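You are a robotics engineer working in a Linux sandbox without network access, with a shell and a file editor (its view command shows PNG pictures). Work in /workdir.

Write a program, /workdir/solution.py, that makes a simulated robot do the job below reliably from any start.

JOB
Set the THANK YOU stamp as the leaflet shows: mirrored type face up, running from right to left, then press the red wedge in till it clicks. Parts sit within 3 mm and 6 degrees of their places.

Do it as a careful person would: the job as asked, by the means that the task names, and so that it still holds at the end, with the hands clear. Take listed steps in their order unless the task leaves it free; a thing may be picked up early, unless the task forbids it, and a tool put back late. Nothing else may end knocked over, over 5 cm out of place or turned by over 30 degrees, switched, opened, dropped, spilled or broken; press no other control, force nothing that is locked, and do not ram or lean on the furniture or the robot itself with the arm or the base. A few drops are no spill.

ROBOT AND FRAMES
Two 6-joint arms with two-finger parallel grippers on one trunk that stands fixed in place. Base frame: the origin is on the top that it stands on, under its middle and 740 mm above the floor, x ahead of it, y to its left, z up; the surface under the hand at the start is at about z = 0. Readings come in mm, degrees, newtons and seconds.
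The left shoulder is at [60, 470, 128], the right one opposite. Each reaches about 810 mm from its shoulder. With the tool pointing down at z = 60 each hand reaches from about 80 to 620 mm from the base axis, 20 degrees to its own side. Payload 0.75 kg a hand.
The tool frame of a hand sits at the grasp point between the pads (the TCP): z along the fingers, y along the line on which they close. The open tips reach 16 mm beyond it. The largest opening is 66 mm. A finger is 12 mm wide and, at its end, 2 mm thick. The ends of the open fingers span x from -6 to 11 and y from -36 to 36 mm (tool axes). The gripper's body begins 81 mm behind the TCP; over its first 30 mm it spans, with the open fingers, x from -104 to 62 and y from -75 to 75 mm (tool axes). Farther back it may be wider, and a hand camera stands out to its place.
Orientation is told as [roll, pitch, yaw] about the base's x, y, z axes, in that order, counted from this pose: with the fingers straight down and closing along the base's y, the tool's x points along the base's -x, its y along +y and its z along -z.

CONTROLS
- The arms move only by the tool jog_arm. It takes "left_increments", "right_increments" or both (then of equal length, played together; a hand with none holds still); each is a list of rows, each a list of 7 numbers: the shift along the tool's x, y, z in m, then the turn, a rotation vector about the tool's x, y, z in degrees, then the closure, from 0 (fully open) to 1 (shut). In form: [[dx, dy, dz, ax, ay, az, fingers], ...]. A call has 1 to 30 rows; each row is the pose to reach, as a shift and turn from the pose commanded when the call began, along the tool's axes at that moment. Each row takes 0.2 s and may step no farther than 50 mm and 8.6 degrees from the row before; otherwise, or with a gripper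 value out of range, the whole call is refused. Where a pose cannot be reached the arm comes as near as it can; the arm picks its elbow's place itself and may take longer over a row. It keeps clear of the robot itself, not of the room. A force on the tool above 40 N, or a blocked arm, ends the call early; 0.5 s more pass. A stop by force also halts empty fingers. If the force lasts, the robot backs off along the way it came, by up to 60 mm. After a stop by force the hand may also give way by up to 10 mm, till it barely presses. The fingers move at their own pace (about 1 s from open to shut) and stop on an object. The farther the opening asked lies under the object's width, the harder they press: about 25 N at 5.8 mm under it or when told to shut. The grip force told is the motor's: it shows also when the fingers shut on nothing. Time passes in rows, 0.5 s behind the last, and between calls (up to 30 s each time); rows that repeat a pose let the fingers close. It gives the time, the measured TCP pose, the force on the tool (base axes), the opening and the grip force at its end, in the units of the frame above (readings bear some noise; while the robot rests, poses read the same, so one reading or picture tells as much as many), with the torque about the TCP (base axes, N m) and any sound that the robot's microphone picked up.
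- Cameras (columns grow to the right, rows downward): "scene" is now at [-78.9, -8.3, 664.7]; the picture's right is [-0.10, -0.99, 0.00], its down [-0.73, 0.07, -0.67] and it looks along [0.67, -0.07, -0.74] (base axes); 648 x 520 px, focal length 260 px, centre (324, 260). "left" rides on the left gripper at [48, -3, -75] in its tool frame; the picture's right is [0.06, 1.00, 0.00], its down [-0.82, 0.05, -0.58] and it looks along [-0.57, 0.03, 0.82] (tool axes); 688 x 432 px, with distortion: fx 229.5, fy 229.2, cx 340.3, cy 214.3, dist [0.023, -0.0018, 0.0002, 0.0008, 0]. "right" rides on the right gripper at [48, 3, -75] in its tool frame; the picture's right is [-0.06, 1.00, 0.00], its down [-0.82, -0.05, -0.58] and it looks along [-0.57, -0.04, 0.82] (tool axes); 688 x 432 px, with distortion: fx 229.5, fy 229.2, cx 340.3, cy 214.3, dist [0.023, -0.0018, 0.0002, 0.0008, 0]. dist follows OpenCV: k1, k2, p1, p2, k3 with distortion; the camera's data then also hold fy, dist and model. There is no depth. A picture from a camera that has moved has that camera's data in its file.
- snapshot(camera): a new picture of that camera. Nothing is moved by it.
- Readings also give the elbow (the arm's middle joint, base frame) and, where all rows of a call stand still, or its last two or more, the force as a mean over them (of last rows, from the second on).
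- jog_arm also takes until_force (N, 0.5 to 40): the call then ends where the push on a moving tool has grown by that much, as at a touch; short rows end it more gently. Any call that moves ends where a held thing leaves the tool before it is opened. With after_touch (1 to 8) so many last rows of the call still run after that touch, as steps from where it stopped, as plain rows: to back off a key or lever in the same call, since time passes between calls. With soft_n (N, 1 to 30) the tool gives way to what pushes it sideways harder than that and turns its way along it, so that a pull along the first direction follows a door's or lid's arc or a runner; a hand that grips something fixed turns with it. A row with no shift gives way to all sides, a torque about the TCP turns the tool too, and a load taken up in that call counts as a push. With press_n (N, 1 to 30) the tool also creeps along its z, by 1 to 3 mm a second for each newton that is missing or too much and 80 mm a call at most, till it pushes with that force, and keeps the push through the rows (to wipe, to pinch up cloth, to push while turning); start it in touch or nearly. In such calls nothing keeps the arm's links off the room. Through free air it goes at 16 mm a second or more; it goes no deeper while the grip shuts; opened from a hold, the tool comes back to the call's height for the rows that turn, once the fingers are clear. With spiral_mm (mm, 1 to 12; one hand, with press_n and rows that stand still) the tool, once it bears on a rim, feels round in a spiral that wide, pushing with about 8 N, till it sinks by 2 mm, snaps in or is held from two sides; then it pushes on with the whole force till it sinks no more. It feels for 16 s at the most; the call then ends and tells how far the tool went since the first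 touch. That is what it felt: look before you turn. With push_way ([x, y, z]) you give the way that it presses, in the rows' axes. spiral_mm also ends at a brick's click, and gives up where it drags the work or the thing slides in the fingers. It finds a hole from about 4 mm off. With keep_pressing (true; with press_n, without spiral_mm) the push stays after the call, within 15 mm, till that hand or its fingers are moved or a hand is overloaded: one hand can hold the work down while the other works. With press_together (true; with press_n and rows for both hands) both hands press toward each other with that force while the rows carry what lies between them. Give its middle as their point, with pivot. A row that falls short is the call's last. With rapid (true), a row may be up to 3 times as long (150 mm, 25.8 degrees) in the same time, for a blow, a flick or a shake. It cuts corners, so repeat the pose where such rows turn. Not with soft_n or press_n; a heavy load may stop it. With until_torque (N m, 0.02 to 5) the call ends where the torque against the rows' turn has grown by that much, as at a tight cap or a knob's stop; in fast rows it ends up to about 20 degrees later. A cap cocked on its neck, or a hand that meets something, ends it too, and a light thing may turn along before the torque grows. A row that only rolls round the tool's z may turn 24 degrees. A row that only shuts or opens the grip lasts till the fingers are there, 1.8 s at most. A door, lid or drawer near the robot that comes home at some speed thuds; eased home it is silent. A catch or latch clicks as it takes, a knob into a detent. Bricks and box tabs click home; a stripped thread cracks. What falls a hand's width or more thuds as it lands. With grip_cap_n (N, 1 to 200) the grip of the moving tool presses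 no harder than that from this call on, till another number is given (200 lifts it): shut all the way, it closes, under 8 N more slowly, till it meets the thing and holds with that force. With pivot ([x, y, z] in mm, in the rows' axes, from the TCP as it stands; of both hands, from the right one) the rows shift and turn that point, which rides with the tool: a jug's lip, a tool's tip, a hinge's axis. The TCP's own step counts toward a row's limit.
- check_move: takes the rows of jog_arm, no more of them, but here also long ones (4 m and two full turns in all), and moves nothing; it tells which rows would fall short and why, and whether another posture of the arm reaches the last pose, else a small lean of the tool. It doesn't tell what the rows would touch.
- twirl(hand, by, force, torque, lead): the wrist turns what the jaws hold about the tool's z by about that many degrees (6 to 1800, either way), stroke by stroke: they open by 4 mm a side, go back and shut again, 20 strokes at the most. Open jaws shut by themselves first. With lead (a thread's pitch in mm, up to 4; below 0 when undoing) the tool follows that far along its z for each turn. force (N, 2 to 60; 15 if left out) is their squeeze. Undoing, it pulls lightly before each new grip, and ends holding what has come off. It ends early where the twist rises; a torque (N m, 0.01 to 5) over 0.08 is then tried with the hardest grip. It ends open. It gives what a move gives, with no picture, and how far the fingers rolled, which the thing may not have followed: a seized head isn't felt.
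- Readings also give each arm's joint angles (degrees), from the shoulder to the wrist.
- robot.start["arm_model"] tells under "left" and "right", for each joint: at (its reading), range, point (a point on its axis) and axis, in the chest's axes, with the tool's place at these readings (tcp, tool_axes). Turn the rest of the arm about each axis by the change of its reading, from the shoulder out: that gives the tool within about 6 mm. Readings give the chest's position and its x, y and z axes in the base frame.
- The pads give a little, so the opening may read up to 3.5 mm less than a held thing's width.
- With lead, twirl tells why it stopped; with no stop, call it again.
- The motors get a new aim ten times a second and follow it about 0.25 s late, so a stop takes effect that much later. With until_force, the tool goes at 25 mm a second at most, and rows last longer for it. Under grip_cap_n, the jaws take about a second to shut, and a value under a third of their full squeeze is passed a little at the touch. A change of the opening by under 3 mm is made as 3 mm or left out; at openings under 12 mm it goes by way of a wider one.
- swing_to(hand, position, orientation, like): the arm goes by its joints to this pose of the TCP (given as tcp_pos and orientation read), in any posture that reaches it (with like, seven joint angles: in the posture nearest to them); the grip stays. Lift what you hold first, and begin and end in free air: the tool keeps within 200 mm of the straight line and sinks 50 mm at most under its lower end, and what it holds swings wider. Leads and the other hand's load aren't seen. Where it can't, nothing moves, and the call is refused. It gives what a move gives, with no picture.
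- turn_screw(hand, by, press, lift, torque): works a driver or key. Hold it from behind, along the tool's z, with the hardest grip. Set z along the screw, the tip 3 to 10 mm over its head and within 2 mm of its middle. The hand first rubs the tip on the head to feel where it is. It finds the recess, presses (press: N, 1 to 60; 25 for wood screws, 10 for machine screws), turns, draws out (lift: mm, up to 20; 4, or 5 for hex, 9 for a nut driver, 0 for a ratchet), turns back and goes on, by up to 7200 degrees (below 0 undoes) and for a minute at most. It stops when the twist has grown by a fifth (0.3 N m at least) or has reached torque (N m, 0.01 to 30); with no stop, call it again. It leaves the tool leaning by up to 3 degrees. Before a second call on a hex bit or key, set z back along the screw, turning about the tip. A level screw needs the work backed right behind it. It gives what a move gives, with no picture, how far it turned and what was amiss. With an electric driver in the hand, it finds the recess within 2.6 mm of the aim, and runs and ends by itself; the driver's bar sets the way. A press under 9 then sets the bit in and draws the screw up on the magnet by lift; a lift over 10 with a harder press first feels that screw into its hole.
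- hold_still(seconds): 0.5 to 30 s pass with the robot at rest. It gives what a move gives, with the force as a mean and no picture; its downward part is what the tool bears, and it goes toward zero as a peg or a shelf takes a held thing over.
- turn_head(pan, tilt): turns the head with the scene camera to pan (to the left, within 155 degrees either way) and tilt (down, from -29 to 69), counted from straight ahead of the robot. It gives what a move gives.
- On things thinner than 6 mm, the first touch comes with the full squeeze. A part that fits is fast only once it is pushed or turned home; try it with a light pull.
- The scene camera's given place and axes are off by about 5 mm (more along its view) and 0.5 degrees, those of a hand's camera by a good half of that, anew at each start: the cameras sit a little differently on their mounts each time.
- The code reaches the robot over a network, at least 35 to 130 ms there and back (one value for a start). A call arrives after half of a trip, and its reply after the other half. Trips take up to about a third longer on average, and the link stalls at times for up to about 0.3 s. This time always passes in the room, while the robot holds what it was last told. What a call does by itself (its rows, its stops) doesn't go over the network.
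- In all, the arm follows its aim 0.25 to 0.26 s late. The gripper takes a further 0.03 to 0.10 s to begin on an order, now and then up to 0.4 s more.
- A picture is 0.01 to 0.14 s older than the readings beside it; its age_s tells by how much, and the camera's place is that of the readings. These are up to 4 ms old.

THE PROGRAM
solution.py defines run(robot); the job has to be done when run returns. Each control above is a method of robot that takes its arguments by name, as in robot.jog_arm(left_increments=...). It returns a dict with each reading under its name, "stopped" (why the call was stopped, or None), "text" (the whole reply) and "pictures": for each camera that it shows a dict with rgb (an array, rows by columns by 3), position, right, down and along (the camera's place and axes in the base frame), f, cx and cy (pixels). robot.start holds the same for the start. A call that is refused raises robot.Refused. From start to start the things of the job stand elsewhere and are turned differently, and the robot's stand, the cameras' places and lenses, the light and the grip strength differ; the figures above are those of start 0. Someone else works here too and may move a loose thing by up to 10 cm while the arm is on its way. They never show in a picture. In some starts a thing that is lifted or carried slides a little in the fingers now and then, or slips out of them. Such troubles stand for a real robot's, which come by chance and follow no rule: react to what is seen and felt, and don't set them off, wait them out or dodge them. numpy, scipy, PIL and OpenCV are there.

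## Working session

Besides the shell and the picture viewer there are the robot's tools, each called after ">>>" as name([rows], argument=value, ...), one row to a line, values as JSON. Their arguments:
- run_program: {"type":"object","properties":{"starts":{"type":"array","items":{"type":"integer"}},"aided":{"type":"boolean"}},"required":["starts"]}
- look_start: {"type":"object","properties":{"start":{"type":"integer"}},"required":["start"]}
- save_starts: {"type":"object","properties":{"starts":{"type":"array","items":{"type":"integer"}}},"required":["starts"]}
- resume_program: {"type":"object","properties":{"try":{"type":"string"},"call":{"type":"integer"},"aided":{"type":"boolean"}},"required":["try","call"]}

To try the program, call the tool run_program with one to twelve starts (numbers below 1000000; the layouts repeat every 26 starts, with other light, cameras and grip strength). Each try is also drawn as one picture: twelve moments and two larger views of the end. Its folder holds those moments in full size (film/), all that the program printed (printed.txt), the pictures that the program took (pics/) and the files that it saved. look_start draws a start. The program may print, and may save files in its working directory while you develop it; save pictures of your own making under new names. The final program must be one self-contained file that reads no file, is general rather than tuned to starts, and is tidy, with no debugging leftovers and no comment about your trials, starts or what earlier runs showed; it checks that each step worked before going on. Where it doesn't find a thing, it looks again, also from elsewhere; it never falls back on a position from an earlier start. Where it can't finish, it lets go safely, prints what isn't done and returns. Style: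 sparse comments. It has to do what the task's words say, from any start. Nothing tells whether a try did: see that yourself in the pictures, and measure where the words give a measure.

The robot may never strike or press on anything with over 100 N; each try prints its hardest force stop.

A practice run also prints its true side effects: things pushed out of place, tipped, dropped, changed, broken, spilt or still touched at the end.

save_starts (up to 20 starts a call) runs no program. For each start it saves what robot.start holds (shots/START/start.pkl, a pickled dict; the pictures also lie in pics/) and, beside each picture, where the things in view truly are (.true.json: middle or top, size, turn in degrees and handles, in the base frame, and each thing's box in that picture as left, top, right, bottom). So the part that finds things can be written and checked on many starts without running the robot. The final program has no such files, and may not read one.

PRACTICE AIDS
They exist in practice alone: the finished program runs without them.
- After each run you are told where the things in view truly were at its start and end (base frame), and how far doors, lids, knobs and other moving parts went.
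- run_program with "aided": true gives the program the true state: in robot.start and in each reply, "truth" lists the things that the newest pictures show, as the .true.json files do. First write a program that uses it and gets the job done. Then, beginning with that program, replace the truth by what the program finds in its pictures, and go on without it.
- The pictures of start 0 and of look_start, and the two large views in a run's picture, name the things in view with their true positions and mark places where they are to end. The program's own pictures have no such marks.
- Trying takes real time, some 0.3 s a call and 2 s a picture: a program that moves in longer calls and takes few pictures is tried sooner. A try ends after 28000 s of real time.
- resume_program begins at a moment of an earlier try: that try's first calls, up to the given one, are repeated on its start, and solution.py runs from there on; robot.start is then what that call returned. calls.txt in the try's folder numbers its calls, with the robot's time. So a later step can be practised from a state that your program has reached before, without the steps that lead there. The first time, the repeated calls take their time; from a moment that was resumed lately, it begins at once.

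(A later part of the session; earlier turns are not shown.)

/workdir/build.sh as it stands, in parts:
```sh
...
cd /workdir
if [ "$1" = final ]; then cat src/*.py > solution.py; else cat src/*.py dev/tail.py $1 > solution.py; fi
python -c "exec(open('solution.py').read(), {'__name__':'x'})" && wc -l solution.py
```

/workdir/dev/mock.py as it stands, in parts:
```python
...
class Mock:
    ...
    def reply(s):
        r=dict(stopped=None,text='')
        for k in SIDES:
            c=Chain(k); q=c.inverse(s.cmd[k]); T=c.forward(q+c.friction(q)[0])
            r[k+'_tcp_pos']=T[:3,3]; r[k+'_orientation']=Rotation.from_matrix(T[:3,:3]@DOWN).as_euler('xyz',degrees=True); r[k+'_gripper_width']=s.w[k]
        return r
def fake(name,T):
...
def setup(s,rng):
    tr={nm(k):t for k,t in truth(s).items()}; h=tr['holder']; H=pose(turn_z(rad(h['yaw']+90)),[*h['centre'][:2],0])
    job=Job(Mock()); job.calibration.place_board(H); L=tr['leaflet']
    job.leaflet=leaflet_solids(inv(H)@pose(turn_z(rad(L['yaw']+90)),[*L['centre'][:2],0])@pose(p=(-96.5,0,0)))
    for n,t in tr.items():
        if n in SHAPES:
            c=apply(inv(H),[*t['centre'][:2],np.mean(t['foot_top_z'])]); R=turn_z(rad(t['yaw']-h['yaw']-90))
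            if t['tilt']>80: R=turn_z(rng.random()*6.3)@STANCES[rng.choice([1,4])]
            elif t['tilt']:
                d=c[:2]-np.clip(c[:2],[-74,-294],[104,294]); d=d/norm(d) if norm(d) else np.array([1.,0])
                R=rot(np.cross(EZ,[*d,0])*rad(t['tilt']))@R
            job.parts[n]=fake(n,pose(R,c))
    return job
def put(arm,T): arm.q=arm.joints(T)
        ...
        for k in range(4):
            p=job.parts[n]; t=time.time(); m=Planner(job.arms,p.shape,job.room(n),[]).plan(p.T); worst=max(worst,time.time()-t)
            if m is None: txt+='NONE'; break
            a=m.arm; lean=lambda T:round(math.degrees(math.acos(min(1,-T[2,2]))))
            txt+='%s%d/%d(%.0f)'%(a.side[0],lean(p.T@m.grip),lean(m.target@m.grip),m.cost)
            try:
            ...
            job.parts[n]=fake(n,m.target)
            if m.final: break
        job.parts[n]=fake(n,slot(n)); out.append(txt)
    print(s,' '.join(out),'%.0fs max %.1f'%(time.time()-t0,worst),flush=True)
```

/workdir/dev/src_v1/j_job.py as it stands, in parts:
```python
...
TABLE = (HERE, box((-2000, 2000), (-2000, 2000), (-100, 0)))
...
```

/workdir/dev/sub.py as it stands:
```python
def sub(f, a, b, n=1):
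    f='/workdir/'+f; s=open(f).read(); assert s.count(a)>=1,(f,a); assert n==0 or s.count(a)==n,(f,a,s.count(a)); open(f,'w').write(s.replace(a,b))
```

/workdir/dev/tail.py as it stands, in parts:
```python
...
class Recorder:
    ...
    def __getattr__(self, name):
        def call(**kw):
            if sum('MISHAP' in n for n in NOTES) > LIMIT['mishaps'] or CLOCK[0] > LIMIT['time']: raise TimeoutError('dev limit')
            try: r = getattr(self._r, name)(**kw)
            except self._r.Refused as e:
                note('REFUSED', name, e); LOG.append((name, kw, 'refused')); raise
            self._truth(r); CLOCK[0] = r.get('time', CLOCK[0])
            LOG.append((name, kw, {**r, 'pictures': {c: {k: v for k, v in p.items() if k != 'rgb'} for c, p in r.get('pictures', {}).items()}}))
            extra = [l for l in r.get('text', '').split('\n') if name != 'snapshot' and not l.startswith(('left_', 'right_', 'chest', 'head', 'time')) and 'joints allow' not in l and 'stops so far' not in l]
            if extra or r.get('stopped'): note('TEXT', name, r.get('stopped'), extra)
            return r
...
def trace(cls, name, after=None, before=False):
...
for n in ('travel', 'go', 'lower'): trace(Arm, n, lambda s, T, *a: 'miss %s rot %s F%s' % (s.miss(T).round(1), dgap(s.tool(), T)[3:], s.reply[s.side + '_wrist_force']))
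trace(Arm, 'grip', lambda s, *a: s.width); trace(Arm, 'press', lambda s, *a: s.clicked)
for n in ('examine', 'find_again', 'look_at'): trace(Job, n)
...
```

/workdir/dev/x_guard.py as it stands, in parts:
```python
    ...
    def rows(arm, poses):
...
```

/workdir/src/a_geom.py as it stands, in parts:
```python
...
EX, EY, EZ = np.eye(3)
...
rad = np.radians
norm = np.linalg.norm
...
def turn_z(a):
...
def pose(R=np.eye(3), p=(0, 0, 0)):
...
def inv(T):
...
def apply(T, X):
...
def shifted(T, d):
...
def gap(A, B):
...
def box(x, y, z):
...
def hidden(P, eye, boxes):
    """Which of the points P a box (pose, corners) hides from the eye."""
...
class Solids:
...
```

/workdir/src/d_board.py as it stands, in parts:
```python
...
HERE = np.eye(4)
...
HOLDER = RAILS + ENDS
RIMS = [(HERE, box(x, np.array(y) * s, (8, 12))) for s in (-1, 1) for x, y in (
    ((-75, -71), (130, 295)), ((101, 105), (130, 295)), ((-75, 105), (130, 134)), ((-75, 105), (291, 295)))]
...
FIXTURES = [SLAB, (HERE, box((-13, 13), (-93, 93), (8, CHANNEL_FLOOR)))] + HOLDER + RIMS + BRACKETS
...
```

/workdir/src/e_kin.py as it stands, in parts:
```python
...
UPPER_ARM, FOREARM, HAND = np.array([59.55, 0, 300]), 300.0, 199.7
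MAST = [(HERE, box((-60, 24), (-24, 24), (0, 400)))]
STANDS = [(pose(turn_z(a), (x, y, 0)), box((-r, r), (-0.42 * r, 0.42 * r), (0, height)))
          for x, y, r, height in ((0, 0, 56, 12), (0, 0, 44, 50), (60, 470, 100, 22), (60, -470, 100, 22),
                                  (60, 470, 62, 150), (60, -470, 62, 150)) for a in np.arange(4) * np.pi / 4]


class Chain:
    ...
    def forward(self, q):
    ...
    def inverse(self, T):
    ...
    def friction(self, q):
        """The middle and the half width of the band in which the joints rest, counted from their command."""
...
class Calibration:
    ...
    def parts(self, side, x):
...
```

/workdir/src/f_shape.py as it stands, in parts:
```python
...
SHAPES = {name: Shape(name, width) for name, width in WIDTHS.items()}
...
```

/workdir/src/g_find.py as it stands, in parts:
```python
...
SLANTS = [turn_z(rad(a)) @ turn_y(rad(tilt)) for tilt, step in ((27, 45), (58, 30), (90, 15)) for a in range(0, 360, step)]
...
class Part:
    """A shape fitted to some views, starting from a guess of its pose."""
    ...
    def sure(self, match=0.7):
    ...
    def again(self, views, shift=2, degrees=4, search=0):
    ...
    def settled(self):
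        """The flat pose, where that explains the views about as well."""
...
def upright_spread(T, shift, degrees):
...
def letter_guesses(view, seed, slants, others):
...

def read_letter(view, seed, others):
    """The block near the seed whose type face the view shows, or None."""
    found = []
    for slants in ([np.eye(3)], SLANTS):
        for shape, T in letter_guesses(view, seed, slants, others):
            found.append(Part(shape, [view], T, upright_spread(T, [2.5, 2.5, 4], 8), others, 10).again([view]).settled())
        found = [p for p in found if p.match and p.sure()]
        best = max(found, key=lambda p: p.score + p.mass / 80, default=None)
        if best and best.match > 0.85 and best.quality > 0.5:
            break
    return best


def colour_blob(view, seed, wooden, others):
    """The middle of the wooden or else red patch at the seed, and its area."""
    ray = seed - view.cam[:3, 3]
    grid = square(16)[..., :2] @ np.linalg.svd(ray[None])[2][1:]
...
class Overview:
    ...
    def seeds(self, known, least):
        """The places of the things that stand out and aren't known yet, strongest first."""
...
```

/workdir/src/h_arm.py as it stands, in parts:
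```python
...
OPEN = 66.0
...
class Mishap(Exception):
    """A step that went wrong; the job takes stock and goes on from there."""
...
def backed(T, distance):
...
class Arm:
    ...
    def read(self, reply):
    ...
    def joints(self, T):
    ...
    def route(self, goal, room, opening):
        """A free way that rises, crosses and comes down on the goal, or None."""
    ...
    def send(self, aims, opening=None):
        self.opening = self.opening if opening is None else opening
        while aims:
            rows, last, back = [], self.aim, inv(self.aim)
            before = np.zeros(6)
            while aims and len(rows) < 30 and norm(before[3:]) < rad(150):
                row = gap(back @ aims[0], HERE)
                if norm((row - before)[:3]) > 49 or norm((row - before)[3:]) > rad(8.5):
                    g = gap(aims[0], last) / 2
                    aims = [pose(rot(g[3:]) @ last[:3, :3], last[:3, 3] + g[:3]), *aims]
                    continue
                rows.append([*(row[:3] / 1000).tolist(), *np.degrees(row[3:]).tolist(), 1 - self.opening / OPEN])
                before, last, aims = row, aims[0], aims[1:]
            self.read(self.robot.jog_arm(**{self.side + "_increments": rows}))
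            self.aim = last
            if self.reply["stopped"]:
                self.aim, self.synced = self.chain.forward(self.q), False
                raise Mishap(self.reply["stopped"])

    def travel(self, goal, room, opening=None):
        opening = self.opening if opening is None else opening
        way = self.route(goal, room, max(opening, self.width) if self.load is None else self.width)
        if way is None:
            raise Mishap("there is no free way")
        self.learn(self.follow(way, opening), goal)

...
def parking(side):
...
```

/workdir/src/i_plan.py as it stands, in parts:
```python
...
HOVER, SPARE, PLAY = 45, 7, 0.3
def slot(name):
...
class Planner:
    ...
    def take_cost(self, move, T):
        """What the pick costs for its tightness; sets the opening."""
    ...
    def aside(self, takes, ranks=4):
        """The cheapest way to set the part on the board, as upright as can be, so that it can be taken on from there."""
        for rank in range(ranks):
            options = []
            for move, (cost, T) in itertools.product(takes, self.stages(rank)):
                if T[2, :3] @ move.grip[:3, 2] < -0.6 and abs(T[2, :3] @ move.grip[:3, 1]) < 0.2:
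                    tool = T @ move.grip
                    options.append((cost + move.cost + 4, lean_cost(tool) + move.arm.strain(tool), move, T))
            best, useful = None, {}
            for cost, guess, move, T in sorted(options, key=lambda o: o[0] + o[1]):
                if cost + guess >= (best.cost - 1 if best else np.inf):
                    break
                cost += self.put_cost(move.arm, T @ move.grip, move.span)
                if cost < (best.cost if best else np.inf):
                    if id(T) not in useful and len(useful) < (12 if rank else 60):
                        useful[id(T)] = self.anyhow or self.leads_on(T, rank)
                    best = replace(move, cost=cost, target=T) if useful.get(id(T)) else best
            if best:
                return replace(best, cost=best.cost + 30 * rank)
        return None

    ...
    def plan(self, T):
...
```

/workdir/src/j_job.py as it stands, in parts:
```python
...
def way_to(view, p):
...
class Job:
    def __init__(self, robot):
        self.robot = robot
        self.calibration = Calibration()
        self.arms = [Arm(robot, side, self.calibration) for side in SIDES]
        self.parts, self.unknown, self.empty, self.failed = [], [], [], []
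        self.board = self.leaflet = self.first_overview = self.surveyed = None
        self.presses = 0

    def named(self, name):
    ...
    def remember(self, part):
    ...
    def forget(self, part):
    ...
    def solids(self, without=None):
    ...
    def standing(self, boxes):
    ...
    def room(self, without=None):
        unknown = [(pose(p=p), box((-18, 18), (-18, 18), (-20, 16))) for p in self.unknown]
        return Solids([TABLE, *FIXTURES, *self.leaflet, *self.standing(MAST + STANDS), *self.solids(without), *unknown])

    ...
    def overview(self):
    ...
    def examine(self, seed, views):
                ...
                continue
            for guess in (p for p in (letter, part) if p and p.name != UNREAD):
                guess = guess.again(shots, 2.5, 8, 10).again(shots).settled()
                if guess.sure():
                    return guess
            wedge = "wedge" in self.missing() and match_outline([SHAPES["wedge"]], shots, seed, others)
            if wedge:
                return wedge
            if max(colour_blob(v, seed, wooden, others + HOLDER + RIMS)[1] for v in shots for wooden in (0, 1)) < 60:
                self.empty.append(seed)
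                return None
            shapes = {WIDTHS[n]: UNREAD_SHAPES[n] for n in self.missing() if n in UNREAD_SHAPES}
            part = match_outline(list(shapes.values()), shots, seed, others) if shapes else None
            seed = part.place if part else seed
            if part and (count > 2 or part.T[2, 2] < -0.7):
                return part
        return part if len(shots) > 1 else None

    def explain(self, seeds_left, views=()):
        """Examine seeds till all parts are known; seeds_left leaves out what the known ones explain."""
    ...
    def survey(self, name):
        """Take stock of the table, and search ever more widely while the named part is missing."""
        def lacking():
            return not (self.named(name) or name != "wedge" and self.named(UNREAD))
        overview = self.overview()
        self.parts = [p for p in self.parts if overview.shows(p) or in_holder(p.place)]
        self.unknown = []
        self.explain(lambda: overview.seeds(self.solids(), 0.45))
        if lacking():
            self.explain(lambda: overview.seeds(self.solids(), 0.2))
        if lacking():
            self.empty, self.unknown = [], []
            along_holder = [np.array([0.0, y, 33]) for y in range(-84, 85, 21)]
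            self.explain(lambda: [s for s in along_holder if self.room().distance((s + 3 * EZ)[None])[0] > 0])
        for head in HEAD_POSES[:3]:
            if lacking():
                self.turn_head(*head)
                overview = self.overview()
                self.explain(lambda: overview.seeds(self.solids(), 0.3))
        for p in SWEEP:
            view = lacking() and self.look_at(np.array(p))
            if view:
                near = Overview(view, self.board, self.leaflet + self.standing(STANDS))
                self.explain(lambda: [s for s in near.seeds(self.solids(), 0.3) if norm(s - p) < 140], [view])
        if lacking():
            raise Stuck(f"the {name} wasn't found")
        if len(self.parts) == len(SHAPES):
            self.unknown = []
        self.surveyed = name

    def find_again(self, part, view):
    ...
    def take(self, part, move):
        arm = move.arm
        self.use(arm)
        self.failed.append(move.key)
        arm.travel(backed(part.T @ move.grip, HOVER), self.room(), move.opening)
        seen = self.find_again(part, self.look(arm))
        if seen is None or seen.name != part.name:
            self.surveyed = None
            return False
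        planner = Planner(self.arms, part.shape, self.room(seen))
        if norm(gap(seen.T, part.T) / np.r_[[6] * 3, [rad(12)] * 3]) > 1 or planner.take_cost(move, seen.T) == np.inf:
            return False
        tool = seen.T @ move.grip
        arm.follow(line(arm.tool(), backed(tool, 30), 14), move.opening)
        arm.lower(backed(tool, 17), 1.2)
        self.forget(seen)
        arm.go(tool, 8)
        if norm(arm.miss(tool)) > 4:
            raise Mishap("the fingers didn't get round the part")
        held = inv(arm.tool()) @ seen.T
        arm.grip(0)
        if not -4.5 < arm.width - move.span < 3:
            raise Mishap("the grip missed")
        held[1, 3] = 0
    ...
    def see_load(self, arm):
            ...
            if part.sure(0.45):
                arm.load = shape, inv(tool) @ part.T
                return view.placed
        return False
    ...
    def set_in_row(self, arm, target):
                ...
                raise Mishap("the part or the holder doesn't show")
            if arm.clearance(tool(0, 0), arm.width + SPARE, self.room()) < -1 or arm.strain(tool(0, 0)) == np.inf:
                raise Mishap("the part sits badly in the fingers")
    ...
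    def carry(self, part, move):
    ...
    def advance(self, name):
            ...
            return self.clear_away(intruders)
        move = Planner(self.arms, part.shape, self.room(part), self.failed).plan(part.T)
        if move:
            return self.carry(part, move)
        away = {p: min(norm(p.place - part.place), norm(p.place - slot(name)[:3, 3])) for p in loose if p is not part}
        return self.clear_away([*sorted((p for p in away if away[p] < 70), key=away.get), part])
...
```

```bash
cd /workdir/dev && export OMP_NUM_THREADS=1 && python - <<'EOF'
from sub import sub
f='src/e_kin.py'
sub(f,'''MAST = [(HERE, box((-60, 24), (-24, 24), (0, 400)))]
STANDS = [(pose(turn_z(a), (x, y, 0)), box((-r, r), (-0.42 * r, 0.42 * r), (0, height)))
          for x, y, r, height in ((0, 0, 56, 12), (0, 0, 44, 50), (60, 470, 100, 22), (60, -470, 100, 22),
                                  (60, 470, 62, 150), (60, -470, 62, 150)) for a in np.arange(4) * np.pi / 4]
''','''

def column(x, y, r, height):
    return [(pose(turn_z(a), (x, y, 0)), box((-r, r), (-0.42 * r, 0.42 * r), (0, height))) for a in np.arange(4) * np.pi / 4]


def shoulder_stands(r, height):
    return column(60, 470, r, height) + column(60, -470, r, height)


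MAST = [(HERE, box((-60, 24), (-24, 24), (0, 400)))]
STANDS = column(0, 0, 56, 12) + column(0, 0, 44, 50) + shoulder_stands(100, 22) + shoulder_stands(62, 150)
''')
f='src/h_arm.py'
sub(f,'''            if self.reply["stopped"]:
                self.aim, self.synced = self.chain.forward(self.q), False
                raise Mishap(self.reply["stopped"])
''','''            if self.reply["stopped"] or "out of reach" in self.reply["text"]:
                self.aim, self.synced = self.chain.forward(self.q), False
                raise Mishap(self.reply["stopped"] or "a pose is out of reach")
''')
sub(f,'''    def travel(self, goal''','''    def reaches(self, T):
        """Whether the robot's own guard lets the arm go straight to this pose."""
        q = self.joints(T)
        row = gap(inv(self.aim) @ self.chain.forward(q - self.chain.friction(q)[0] - self.bias), HERE)
        return "fall short" not in self.robot.check_move(**self.increments([row]))["text"]

    def increments(self, rows):
        closure = 1 - self.opening / OPEN
        return {self.side + "_increments": [[*(r[:3] / 1000).tolist(), *np.degrees(r[3:]).tolist(), closure] for r in rows]}

    def travel(self, goal''')
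sub(f,"                rows.append([*(row[:3] / 1000).tolist(), *np.degrees(row[3:]).tolist(), 1 - self.opening / OPEN])\n","                rows.append(row)\n")
sub(f,'''self.robot.jog_arm(**{self.side + "_increments": rows})''','''self.robot.jog_arm(**self.increments(rows))''')
f='src/g_find.py'
sub(f,'''def read_letter(view, seed, others):
    """The block near the seed whose type face the view shows, or None."""
    found = []
    for slants in ([np.eye(3)], SLANTS):
        for shape, T in letter_guesses(view, seed, slants, others):
            found.append(Part(shape, [view], T, upright_spread(T, [2.5, 2.5, 4], 8), others, 10).again([view]).settled())
        found = [p for p in found if p.match and p.sure()]
        best = max(found, key=lambda p: p.score + p.mass / 80, default=None)
        if best and best.match > 0.85 and best.quality > 0.5:
            break
    return best
''','''def read_letter(view, seed, others):
    """The block near the seed whose type face the view shows, or None."""
    found, best = [], None
    for slants in ([np.eye(3)], SLANTS):
        for _ in range(2):
            for shape, T in letter_guesses(view, seed, slants, others):
                part = Part(shape, [view], T, upright_spread(T, [2.5, 2.5, 4], 8), others, 10).again([view]).settled()
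                found += [part] if part.match and part.sure() else []
            best = max(found, key=lambda p: p.score + p.mass / 80, default=None)
            if not best or norm(best.place - seed) < 6:
                break
            seed = best.place
        if best and best.match > 0.85 and best.quality > 0.5:
            break
    return best
''')
f='src/i_plan.py'
sub(f,"        for rank in range(ranks):\n","        for rank in range(ranks if self.anyhow or self.endings else 0):\n")
f='src/j_job.py'
sub(f,'''        return Solids([TABLE, *FIXTURES, *self.leaflet, *self.standing(MAST + STANDS), *self.solids(without), *unknown])''',
'''        robot = self.standing(MAST + STANDS + shoulder_stands(self.guard, 88))
        return Solids([TABLE, *FIXTURES, *self.leaflet, *robot, *self.solids(without), *unknown])''')
sub(f,"        self.presses = 0\n","        self.presses, self.guard = 0, GUARDS[0]\n")
sub(f,"SWEEP = ","GUARDS = (130, 120, 108)\nSWEEP = ")
sub(f,'''            if max(colour_blob(v, seed, wooden, others + HOLDER + RIMS)[1] for v in shots for wooden in (0, 1)) < 60:
''','''            area = max(colour_blob(shots[-1], seed, wooden, others + HOLDER + RIMS)[1] for wooden in (False, True))
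            if area < 60 and not hidden(seed[None], shots[-1].cam[:3, 3], others + HOLDER)[0]:
''')
sub(f,'''        self.explain(lambda: overview.seeds(self.solids(), 0.45))
        if lacking():
            self.explain(lambda: overview.seeds(self.solids(), 0.2))
''','''        for least in (0.45, 0.28, 0.18):
            if least > 0.2 or lacking():
                self.explain(lambda: overview.seeds(self.solids(), least))
''')
sub(f,'''        if len(self.parts) == len(SHAPES):
            self.unknown = []
        self.surveyed = name
''','''        complete = len(self.parts) >= len(SHAPES)
        self.unknown = [] if complete else self.unknown
        self.surveyed = name if complete or len(self.parts) == before else None
''')
sub(f,'''        self.unknown = []
        for least''','''        self.unknown, before = [], len(self.parts)
        for least''')
sub(f,'''        if norm(gap(seen.T, part.T) / np.r_[[6] * 3, [rad(12)] * 3]) > 1 or planner.take_cost(move, seen.T) == np.inf:
            return False
        tool = seen.T @ move.grip
''','''        moved, tool = norm(gap(seen.T, part.T) / np.r_[[6] * 3, [rad(12)] * 3]) > 1, seen.T @ move.grip
        if moved or planner.take_cost(move, seen.T) == np.inf or not arm.reaches(shifted(tool, -2 * EZ)):
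            return False
''')
sub(f,'''                arm.load = shape, inv(tool) @ part.T
''','''                ray = way_to(view, part.place)
                in_depth = ray @ (part.place - apply(tool, held[:3, 3]))
                arm.load = shape, inv(tool) @ shifted(part.T, -ray * np.clip(in_depth, -3, 3) / 2)
''')
sub(f,"self.room()) < -1 or arm.strain","self.room()) < -3 or arm.strain")
sub(f,'''        move = Planner(self.arms, part.shape, self.room(part), self.failed).plan(part.T)
        if move:
            return self.carry(part, move)
''','''        for self.guard in GUARDS:
            move = Planner(self.arms, part.shape, self.room(part), self.failed).plan(part.T)
            if move:
                return self.carry(part, move)
            self.unknown = []
''')
sub('dev/tail.py',"if name != 'snapshot' and","if name not in ('snapshot', 'check_move') and")
sub('dev/tail.py',"trace(Arm, 'press',","trace(Arm, 'reaches'); trace(Arm, 'press',")
s=open('mock.py').read()
s=s.replace("job.parts[n]=fake(n,pose(R,c))","job.remember(fake(n,pose(R,c)))").replace("p=job.parts[n]; t=time.time(); m=Planner(job.arms,p.shape,job.room(n),[]).plan(p.T); worst=max(worst,time.time()-t)","""p=job.named(n); t=time.time()
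            for job.guard in GUARDS:
                m=Planner(job.arms,p.shape,job.room(p),[]).plan(p.T)
                if m: break
                txt+='g'
            worst=max(worst,time.time()-t)""")
a=s.index("            try:\n"); b=s.index("            if m.final: break")
s=s[:a]+'''            a.q=a.chain.inverse(parking(a.side)); r1=a.route(backed(p.T@m.grip,HOVER),job.room(),m.opening); put(a,p.T@m.grip); a.load=p.shape,inv(m.grip); job.forget(p)
            r2=a.route(shifted(m.target,(32 if m.final else 20)*EZ)@m.grip,job.room(),m.span); a.load=None; put(a,shifted(m.target@m.grip,42*EZ)); job.remember(fake(n,m.target))
            r3=a.route(job.calibration.tool(a.side,a.chain.inverse(parking(a.side))),job.room(),66)
            if not (r1 and r2 and r3): txt+='NOWAY%d%d%d'%(bool(r1),bool(r2),bool(r3))
'''+s[b:]
s=s.replace("job.parts[n]=fake(n,slot(n)); out.append(txt)","job.remember(fake(n,slot(n))); out+=[txt]*(k>0 or 'g' in txt[len(n):] or 'NO' in txt[len(n):])").replace("txt+='%s%d/%d(%.0f)'%(a.side[0],lean(p.T@m.grip),lean(m.target@m.grip),m.cost)","txt+='%s%.0f'%(a.side[0],m.cost)")
s=s.replace("            r=dict","            r=dict").replace("r[k+'_gripper_width']=s.w[k]","r[k+'_gripper_width']=s.w[k]; r[k+'_wrist_force']=[0,0,0]")
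open('mock.py','w').write(s)
EOF
(python mock.py $(seq 0 12) > o1.txt 2>&1 & python mock.py $(seq 13 25) > o2.txt 2>&1; wait); cat o1.txt o2.txt
```

```text
0 T:l5r1 K:r39r14r1 wedge:r39r15l2 6s max 1.8
1 T:l5r1 wedge:r39r15r2 8s max 4.8
2 U:r5l1 wedge:r79l15l2 13s max 10.9
3 T:l7r2 A:r39r14r1 K:r39r14r1 U:r5l1 wedge:r16l2 9s max 2.1
4 U:r5l1 wedge:r15l1 2s max 0.7
5 wedge:ggr46r15l2 7s max 5.3
6 A:r5r1 wedge:r39r15r2 8s max 4.9
7 wedge:r17r4 2s max 1.0
8 wedge:r39r16l2 5s max 2.8
9 K:r15r1 U:r6l1 wedge:r39r15l2 7s max 3.2
10 A:r39r14r1 wedge:r39r15l2 8s max 3.1
11 heart:l41l13l1 U:r5l1 wedge:l15l2 7s max 3.9
12 T:l6r1 wedge:r15l2 2s max 0.7
13 wedge:r16l2 1s max 0.5
14 T:r16r1 O:l13l1 U:r5l1 wedge:r15l2 4s max 0.8
15 wedge:r39r15l2 4s max 2.4
16 U:r78r48l13l1 wedge:r80l15l2 36s max 18.0
17 H:ggr13r1 wedge:r44r15l2 9s max 5.1
18 A:r14r1 wedge:r19r2 3s max 1.2
19 K:r5r1 U:r5l1 wedge:r39r15l2 6s max 2.8
20 U:r5l1 wedge:r39r15l2 8s max 6.1
21 U:r5l1 wedge:r15l2 2s max 0.6
22 A:r8r1 wedge:r15r2 3s max 1.1
23 wedge:l18l2 2s max 0.6
24 N:l39l14r1 K:r18r1 wedge:r15l2 5s max 2.2
25 U:r6l1 wedge:r39l15l2 4s max 1.9
```

```bash
cd /workdir && ls && wc -l src/*.py && cat build.sh && cat src/j_job.py
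```

```text
build.sh
dev
pics
runs
shots
solution.py
src
start0
  107 src/a_geom.py
  173 src/b_view.py
   39 src/c_finger.py
  104 src/d_board.py
  117 src/e_kin.py
  145 src/f_shape.py
  213 src/g_find.py
  226 src/h_arm.py
  166 src/i_plan.py
  447 src/j_job.py
 1737 total
#!/bin/bash
# usage: build.sh [final | extra.py]
cd /workdir
if [ "$1" = final ]; then cat src/*.py > solution.py; else cat src/*.py dev/tail.py $1 > solution.py; fi
python -c "exec(open('solution.py').read(), {'__name__':'x'})" && wc -l solution.py


# The job

HEAD_POSES = ((0, 55), (25, 50), (-25, 50), (0, 68))
GUARDS = (130, 120, 108)
SWEEP = [(x, y * s, 15.0) for s in (-1, 1) for y in (100, 300) for x in (-110, 20, 140)]


class Stuck(Exception):
    """The job can't be finished."""


def is_set(part):
    gaps = [gap(part.T, slot(part.name) @ flip) for flip in (HERE, HALF_TURN)[:1 + part.shape.twofold]]
    limits, angle = ((2.2, 4.5, 2), 5) if part.shape.typed else ((2.5, 4, 9), 12)
    return bool(np.all(np.abs(gaps[0][:3]) < limits)) and min(norm(g[3:]) for g in gaps) < rad(angle)


def in_holder(p):
    return abs(p[0]) < 24 and abs(p[1]) < 102


def way_to(view, p):
    return (view.cam[:3, 3] - p) / norm(view.cam[:3, 3] - p)


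def shows_well(view, p):
    round_it = p + np.array(list(itertools.product((-17, 17), (-17, 17), (-10, 14))))
    return norm(view.cam[:3, 3] - p) < 220 and way_to(view, p)[2] > 0.6 and view.sees(view.pixels(round_it)).all()


class Job:
    def __init__(self, robot):
        self.robot = robot
        self.calibration = Calibration()
        self.arms = [Arm(robot, side, self.calibration) for side in SIDES]
        self.parts, self.unknown, self.empty, self.failed = [], [], [], []
        self.board = self.leaflet = self.first_overview = self.surveyed = None
        self.presses, self.guard = 0, GUARDS[0]

    def named(self, name):
        return next((p for p in self.parts if p.name == name), None)

    def missing(self):
        return [name for name in SHAPES if not self.named(name)]

    def remember(self, part):
        if part:
            self.parts = [p for p in self.parts if p.name != part.name or p.name == UNREAD] + [part]
        return part

    def forget(self, part):
        self.parts = [p for p in self.parts if p is not part]

    def solids(self, without=None):
        return [p.solid for p in self.parts if p is not without]

    def standing(self, boxes):
        back = inv(self.calibration.board())
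        return [(back @ T, corners) for T, corners in boxes]

    def room(self, without=None):
        unknown = [(pose(p=p), box((-18, 18), (-18, 18), (-20, 16))) for p in self.unknown]
        robot = self.standing(MAST + STANDS + shoulder_stands(self.guard, 88))
        return Solids([TABLE, *FIXTURES, *self.leaflet, *robot, *self.solids(without), *unknown])

    # Looking

    def picture(self, camera):
        return View(self.robot.snapshot(camera=camera)["pictures"][camera])

    def get_ready(self):
        start = self.robot.start
        for arm in self.arms:
            view = View(start["pictures"][arm.side])
            told = inv(read_pose(start, arm.side)) @ view.cam
            arm.swing(parking(arm.side))
            arm.parked = True
            arm.mount = find_mount([view, self.picture(arm.side)], arm.width, told)

    def overview(self):
        for arm in self.arms:
            arm.park(self.room)
        for head in (None, *HEAD_POSES):
            if head:
                self.turn_head(*head)
            view = self.picture("scene")
            board = find_board(view)
            if board is not None:
                view.cam = inv(board) @ view.cam
                if self.board is None or norm(gap(board, self.board) / np.r_[[12] * 3, [rad(3)] * 3]) > 1.5:
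                    self.calibration.place_board(board)
                    self.board, self.leaflet, self.first_overview, self.parts, self.empty = board, None, None, [], []
                    for arm in self.arms:
                        arm.calibrated = False
                self.leaflet = self.leaflet or find_leaflet(view)
                if self.leaflet:
                    overview = Overview(view, board, self.leaflet + self.standing(STANDS), self.first_overview)
                    self.first_overview = self.first_overview or overview
                    return overview
        raise Stuck("the board and the leaflet weren't found")

    def turn_head(self, pan, tilt):
        self.robot.turn_head(pan=pan, tilt=tilt)
        self.first_overview = None

    def use(self, arm):
        """Get the other arm out of the way and, the first time, learn this one's errors over the holder."""
        for other in self.arms:
            if other is not arm:
                other.park(self.room)
        s, good = -arm.chain.sign, 0
        for azimuth, lean, p in ((180, 0, (0, 60, 95)), (100, 15, (0, 70, 80)), (140, 0, (-20, 110, 120)),
                                 (200, 10, (0, 90, 140)), (90, 0, (-30, 150, 110))):
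            T = tip_at(facing(s * azimuth, lean), np.array(p) * [1, s, 1])
            if not arm.calibrated and arm.route(T, self.room(), OPEN):
                arm.travel(T, self.room(), OPEN)
                good += self.look(arm).placed
                arm.calibrated = good == 2
        if not arm.calibrated:
            raise Mishap("the holder doesn't show in the hand's camera")

    def look(self, arm):
        view = self.picture(arm.side)
        mask_fingers(view, arm.mount, arm.width)
        held = [(arm.tool() @ arm.load[1], arm.load[0].box)] if arm.load else []
        self.calibration.board_may_have_moved(0.15)
        view.placed = self.calibration.correct(arm.side, arm.q, view, arm.mount, self.solids() + held)
        return view

    def look_at(self, p, dislike=None):
        """A picture of the place from above, or else from the side that is disliked least; None if there's none."""
        angles = ((48, 25), (42, 8), (30, 0)) if dislike else ((12, 0), (25, 15), (40, 25))
        options = []
        for arm, azimuth, (k, (zenith, lean)) in itertools.product(self.arms, range(0, 360, 30), enumerate(angles)):
            way, R = turn_z(rad(azimuth)) @ turn_y(rad(zenith)) @ EZ, facing(azimuth, lean)
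            to_tip = R @ (TIP - arm.mount[:3, 3])
            T = tip_at(R, p + way * max((64 - p[2] - to_tip[2]) / way[2], 0 if dislike else 185) + to_tip)
            cost = arm.strain(T) + 0.4 * abs(arm.joints(T) - arm.q).max() + arm.parked + 0.2 * k * k
            options.append((cost + (dislike(way) if dislike else 0), arm, T))
        room = self.room()
        for cost, arm, T in sorted(options, key=lambda o: o[0])[:20]:
            if cost < 10 and arm.clearance(T, OPEN, room) > 6 and arm.route(T, room, OPEN):
                self.use(arm)
                arm.travel(T, room, OPEN)
                return self.look(arm)
        return None

    def examine(self, seed, views):
        """Find out what lies at the seed, from the views so far and from new ones."""
        def dislike(way):
            if part and part.name == UNREAD:
                return 12 * max(0, 0.75 - way @ part.T[:3, 2]) + 10 * any(norm(way - way_to(v, seed)) < 0.3 for v in shots)
            return sum(9 * math.exp(-3 * norm(way - way_to(v, seed)) ** 2) for v in shots)
        others, part = self.solids(), None
        shots = sorted((v for v in views if shows_well(v, seed)), key=lambda v: norm(v.cam[:3, 3] - seed))[:1]
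        for count in range(1, 5):
            if len(shots) < count:
                view = self.look_at(seed, dislike if shots else None)
                if view is None:
                    break
                shots.append(view)
                views.append(view)
            letter = read_letter(shots[-1], seed, others)
            if letter and letter.flat and letter.T[2, 2] > 0.9 and letter.match > 0.8:
                return letter
            if count == 1:
                part = letter
                continue
            for guess in (p for p in (letter, part) if p and p.name != UNREAD):
                guess = guess.again(shots, 2.5, 8, 10).again(shots).settled()
                if guess.sure():
                    return guess
            wedge = "wedge" in self.missing() and match_outline([SHAPES["wedge"]], shots, seed, others)
            if wedge:
                return wedge
            area = max(colour_blob(shots[-1], seed, wooden, others + HOLDER + RIMS)[1] for wooden in (False, True))
            if area < 60 and not hidden(seed[None], shots[-1].cam[:3, 3], others + HOLDER)[0]:
                self.empty.append(seed)
                return None
            shapes = {WIDTHS[n]: UNREAD_SHAPES[n] for n in self.missing() if n in UNREAD_SHAPES}
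            part = match_outline(list(shapes.values()), shots, seed, others) if shapes else None
            seed = part.place if part else seed
            if part and (count > 2 or part.T[2, 2] < -0.7):
                return part
        return part if len(shots) > 1 else None

    def explain(self, seeds_left, views=()):
        """Examine seeds till all parts are known; seeds_left leaves out what the known ones explain."""
        views, done = list(views), []
        while len(self.parts) < len(SHAPES) and len(done) < 40:
            seeds = [s for s in seeds_left() if all(norm((s - d)[:2]) > 12 for d in done + self.empty + self.unknown)]
            if not seeds:
                break
            done.append(min(seeds, key=lambda s: norm(s - done[-1])) if done else seeds[0])
            if not self.remember(self.examine(done[-1], views)):
                self.unknown.append(done[-1])
            known = [p.place for p in self.parts] + self.empty
            self.unknown = [s for s in self.unknown if all(norm((s - p)[:2]) > 20 for p in known)]

    def survey(self, name):
        """Take stock of the table, and search ever more widely while the named part is missing."""
        def lacking():
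            return not (self.named(name) or name != "wedge" and self.named(UNREAD))
        overview = self.overview()
        self.parts = [p for p in self.parts if overview.shows(p) or in_holder(p.place)]
        self.unknown, before = [], len(self.parts)
        for least in (0.45, 0.28, 0.18):
            if least > 0.2 or lacking():
                self.explain(lambda: overview.seeds(self.solids(), least))
        if lacking():
            self.empty, self.unknown = [], []
            along_holder = [np.array([0.0, y, 33]) for y in range(-84, 85, 21)]
            self.explain(lambda: [s for s in along_holder if self.room().distance((s + 3 * EZ)[None])[0] > 0])
        for head in HEAD_POSES[:3]:
            if lacking():
                self.turn_head(*head)
                overview = self.overview()
                self.explain(lambda: overview.seeds(self.solids(), 0.3))
        for p in SWEEP:
            view = lacking() and self.look_at(np.array(p))
            if view:
                near = Overview(view, self.board, self.leaflet + self.standing(STANDS))
                self.explain(lambda: [s for s in near.seeds(self.solids(), 0.3) if norm(s - p) < 140], [view])
        if lacking():
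            raise Stuck(f"the {name} wasn't found")
        complete = len(self.parts) >= len(SHAPES)
        self.unknown = [] if complete else self.unknown
        self.surveyed = name if complete or len(self.parts) == before else None

    def find_again(self, part, view):
        """Refit a known part in a new view; forget it if it is no longer there."""
        self.forget(part)
        seen = part.refit(view, self.solids())
        if seen is None or seen.name == UNREAD and seen.shape.facing(view, seen.T)[-1] > 0.5:
            seen = read_letter(view, part.place, self.solids()) or (seen if seen and seen.T[2, 2] < 0.7 else None)
        return self.remember(seen)

    def check_row(self, view):
        for part in [p for p in self.parts if in_holder(p.place) and shows_well(view, p.place)]:
            part.views = []
            seen = part.refit(view, self.solids(part))
            self.forget(part)
            self.remember(seen if seen and is_set(seen) else self.examine(part.place, []))

    # Handling

    def take(self, part, move):
        arm = move.arm
        self.use(arm)
        self.failed.append(move.key)
        arm.travel(backed(part.T @ move.grip, HOVER), self.room(), move.opening)
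        seen = self.find_again(part, self.look(arm))
        if seen is None or seen.name != part.name:
            self.surveyed = None
            return False
        planner = Planner(self.arms, part.shape, self.room(seen))
        moved, tool = norm(gap(seen.T, part.T) / np.r_[[6] * 3, [rad(12)] * 3]) > 1, seen.T @ move.grip
        if moved or planner.take_cost(move, seen.T) == np.inf or not arm.reaches(shifted(tool, -2 * EZ)):
            return False
        arm.follow(line(arm.tool(), backed(tool, 30), 14), move.opening)
        arm.lower(backed(tool, 17), 1.2)
        self.forget(seen)
        arm.go(tool, 8)
        if norm(arm.miss(tool)) > 4:
            raise Mishap("the fingers didn't get round the part")
        held = inv(arm.tool()) @ seen.T
        arm.grip(0)
        if not -4.5 < arm.width - move.span < 3:
            raise Mishap("the grip missed")
        held[1, 3] = 0
        arm.load = part.shape, pose(inv(move.grip)[:3, :3], held[:3, 3])
        self.failed.pop()
        return True

    def see_load(self, arm):
        """Measure how the part sits between the fingers; tells whether both it and the board showed."""
        view = self.look(arm)
        shape, held = arm.load
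        tool = view.cam @ inv(arm.mount)
        for wide in (1, 2):
            B = twists_in(pose(held[:3, :3]), spread([2.5 * wide, 0.5, 2.5 * wide], [1.2, 6 * wide, 1.2]))
            part = Part(shape, [view], Part(shape, [view], tool @ held, B, [], 20 * wide).T, 0.7 * B / wide, [])
            if part.sure(0.45):
                ray = way_to(view, part.place)
                in_depth = ray @ (part.place - apply(tool, held[:3, 3]))
                arm.load = shape, inv(tool) @ shifted(part.T, -ray * np.clip(in_depth, -3, 3) / 2)
                return view.placed
        return False

    def let_go(self, arm):
        shape, held = arm.load
        T, arm.load = arm.tool() @ held, None
        arm.grip(arm.width + 1 + SPARE)
        self.calibration.board_may_have_moved(0.5)
        arm.go(shifted(arm.tool(), 42 * EZ))
        view = self.look(arm)
        expected = Part(shape, [view], T, spread(1.5, 2), self.solids()).settled()
        expected.views = []
        seen = self.find_again(expected, view)
        if not seen or not seen.flat or in_holder(seen.place) and not (seen.name in ROW and is_set(seen)):
            self.forget(seen)
            self.remember(self.examine(T[:3, 3], []))

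    def set_aside(self, arm, target):
        arm.travel(shifted(target, 20 * EZ) @ inv(arm.load[1]), self.room())
        self.see_load(arm)
        tool = target @ inv(arm.load[1])
        arm.lower(shifted(tool, 7 * EZ), 3)
        arm.go(shifted(tool, -1.2 * EZ), 5)
        self.let_go(arm)

    def set_in_row(self, arm, target):
        """Lower the part a little short of the row's end, and slide a block up against it."""
        def tool(dy, dz):
            return shifted(target, (0, dy, dz)) @ inv(arm.load[1])
        shape = arm.load[0]
        last = [p.place[1] - slot(p.name)[1, 3] for p in map(self.named, ROW[:ROW.index(shape.name)][-1:]) if p]
        short = max(last + [0]) + 4 if shape.typed else min(max(last + [0]) / 2, 1)
        arm.travel(tool(short, 33), self.room())
        for height, within in ((17, 1.5), (13, 0.8)):
            if not self.see_load(arm):
                raise Mishap("the part or the holder doesn't show")
            if arm.clearance(tool(0, 0), arm.width + SPARE, self.room()) < -3 or arm.strain(tool(0, 0)) == np.inf:
                raise Mishap("the part sits badly in the fingers")
            arm.lower(tool(short, height if shape.typed else height + 11), within)
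        arm.go(tool(short, 0), 6)
        if arm.miss(tool(short, 0))[2] > (2.5 if shape.typed else 8):
            raise Mishap("the part doesn't go in")
        if shape.typed:
            arm.go(tool(-1.2, 0), 4)
        self.let_go(arm)

    def carry(self, part, move):
        if self.take(part, move):
            (self.set_in_row if move.final else self.set_aside)(move.arm, move.target)

    def way_aside(self, shape, room, takes):
        planners = (Planner(self.arms, shape, room, self.failed, anyhow) for anyhow in (False, True))
        return next(filter(None, (planner.aside(takes(planner)) for planner in planners)), None)

    def clear_away(self, parts):
        """Set aside the first of these parts that can be taken."""
        for part in parts:
            move = self.way_aside(part.shape, self.room(part), lambda planner: planner.takes(part.T))
            if move:
                return self.carry(part, move)
        raise Stuck("no grip reaches a part that has to be moved")

    def advance(self, name):
        """Take the named part one move nearer to its slot, or make room for that."""
        part = self.named(name) or self.named(UNREAD)
        loose = [p for p in self.parts if p.name in (*ROW[ROW.index(name):], UNREAD)]
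        intruders = sorted((p for p in loose if in_holder(p.place)), key=lambda p: -p.place[1])
        if any(p is not part for p in intruders):
            return self.clear_away(intruders)
        for self.guard in GUARDS:
            move = Planner(self.arms, part.shape, self.room(part), self.failed).plan(part.T)
            if move:
                return self.carry(part, move)
            self.unknown = []
        away = {p: min(norm(p.place - part.place), norm(p.place - slot(name)[:3, 3])) for p in loose if p is not part}
        return self.clear_away([*sorted((p for p in away if away[p] < 70), key=away.get), part])

    def press_wedge(self):
        for y in (-45, 40):
            view = self.look_at(np.array([0.0, y, 33]))
            if view:
                self.check_row(view)
        if self.next_name():
            return
        if self.presses == 4:
            raise Stuck("the wedge doesn't click")
        room = self.room(self.named("wedge"))
        home = apply(slot("wedge"), SHAPES["wedge"].half * EZ)
        options = [(arm, tip_at(facing(azimuth, lean), home))
                   for arm in self.arms for azimuth in range(0, 360, 15) for lean in (-12, 0, 12, 24)]
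        arm, tool = min(options, key=lambda o: o[0].strain(o[1]) + lean_cost(o[1]) + 2 * abs(o[1][1, 0])
                        + (o[0].side == "right") + tight_cost(o[0].clearance(o[1], 0, room)))
        self.use(arm)
        arm.travel(shifted(tool, 30 * EZ), self.room(), 0)
        wedge = self.named("wedge")
        self.look(arm)
        tool = tip_at(tool[:3, :3], apply(wedge.T, wedge.shape.half * EZ))
        arm.lower(shifted(tool, 6 * EZ), 0.8)
        arm.go(shifted(tool, -EZ), 4)
        self.presses += 1
        arm.press()
        self.calibration.board_may_have_moved(1)
        arm.go(shifted(tool, 45 * EZ))
        arm.grip(OPEN)
        self.check_row(self.look(arm))

    def recover(self):
        """Get clear after a mishap, and set down what is still held."""
        self.surveyed = None
        for arm in (arm for arm in self.arms if not arm.parked):
            if arm.width < 8:
                arm.load = None
            if not arm.load and arm.width > 8:
                arm.grip(min(OPEN, max(arm.width + 5, arm.opening)))
            arm.lift()
            if arm.load:
                self.see_load(arm)
                shape, held = arm.load
                move = self.way_aside(shape, self.room(), lambda planner: [Move(arm, inv(held), arm.width, 0)])
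                if move is None:
                    raise Stuck(f"there is no place to set the {shape.name} down")
                self.set_aside(arm, move.target)

    def next_name(self):
        return next((n for n in ROW if not (self.named(n) and is_set(self.named(n)))), None)

    def locked(self):
        return any(arm.clicked for arm in self.arms)

    def work(self):
        self.get_ready()
        trouble = False
        for _ in range(120):
            try:
                if trouble:
                    self.recover()
                    trouble = False
                name = self.next_name()
                if self.locked():
                    return
                if name is None:
                    self.press_wedge()
                elif name != self.surveyed or not (self.named(name) or name != "wedge" and self.named(UNREAD)):
                    self.survey(name)
                else:
                    self.advance(name)
            except (Mishap, self.robot.Refused):
                trouble = True
        raise Stuck("too many steps went wrong")


def run(robot):
    job = Job(robot)
    try:
        job.work()
    except Stuck as why:
        print("Not done:", why)
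    for arm in job.arms:
        arm.park(job.room)
```

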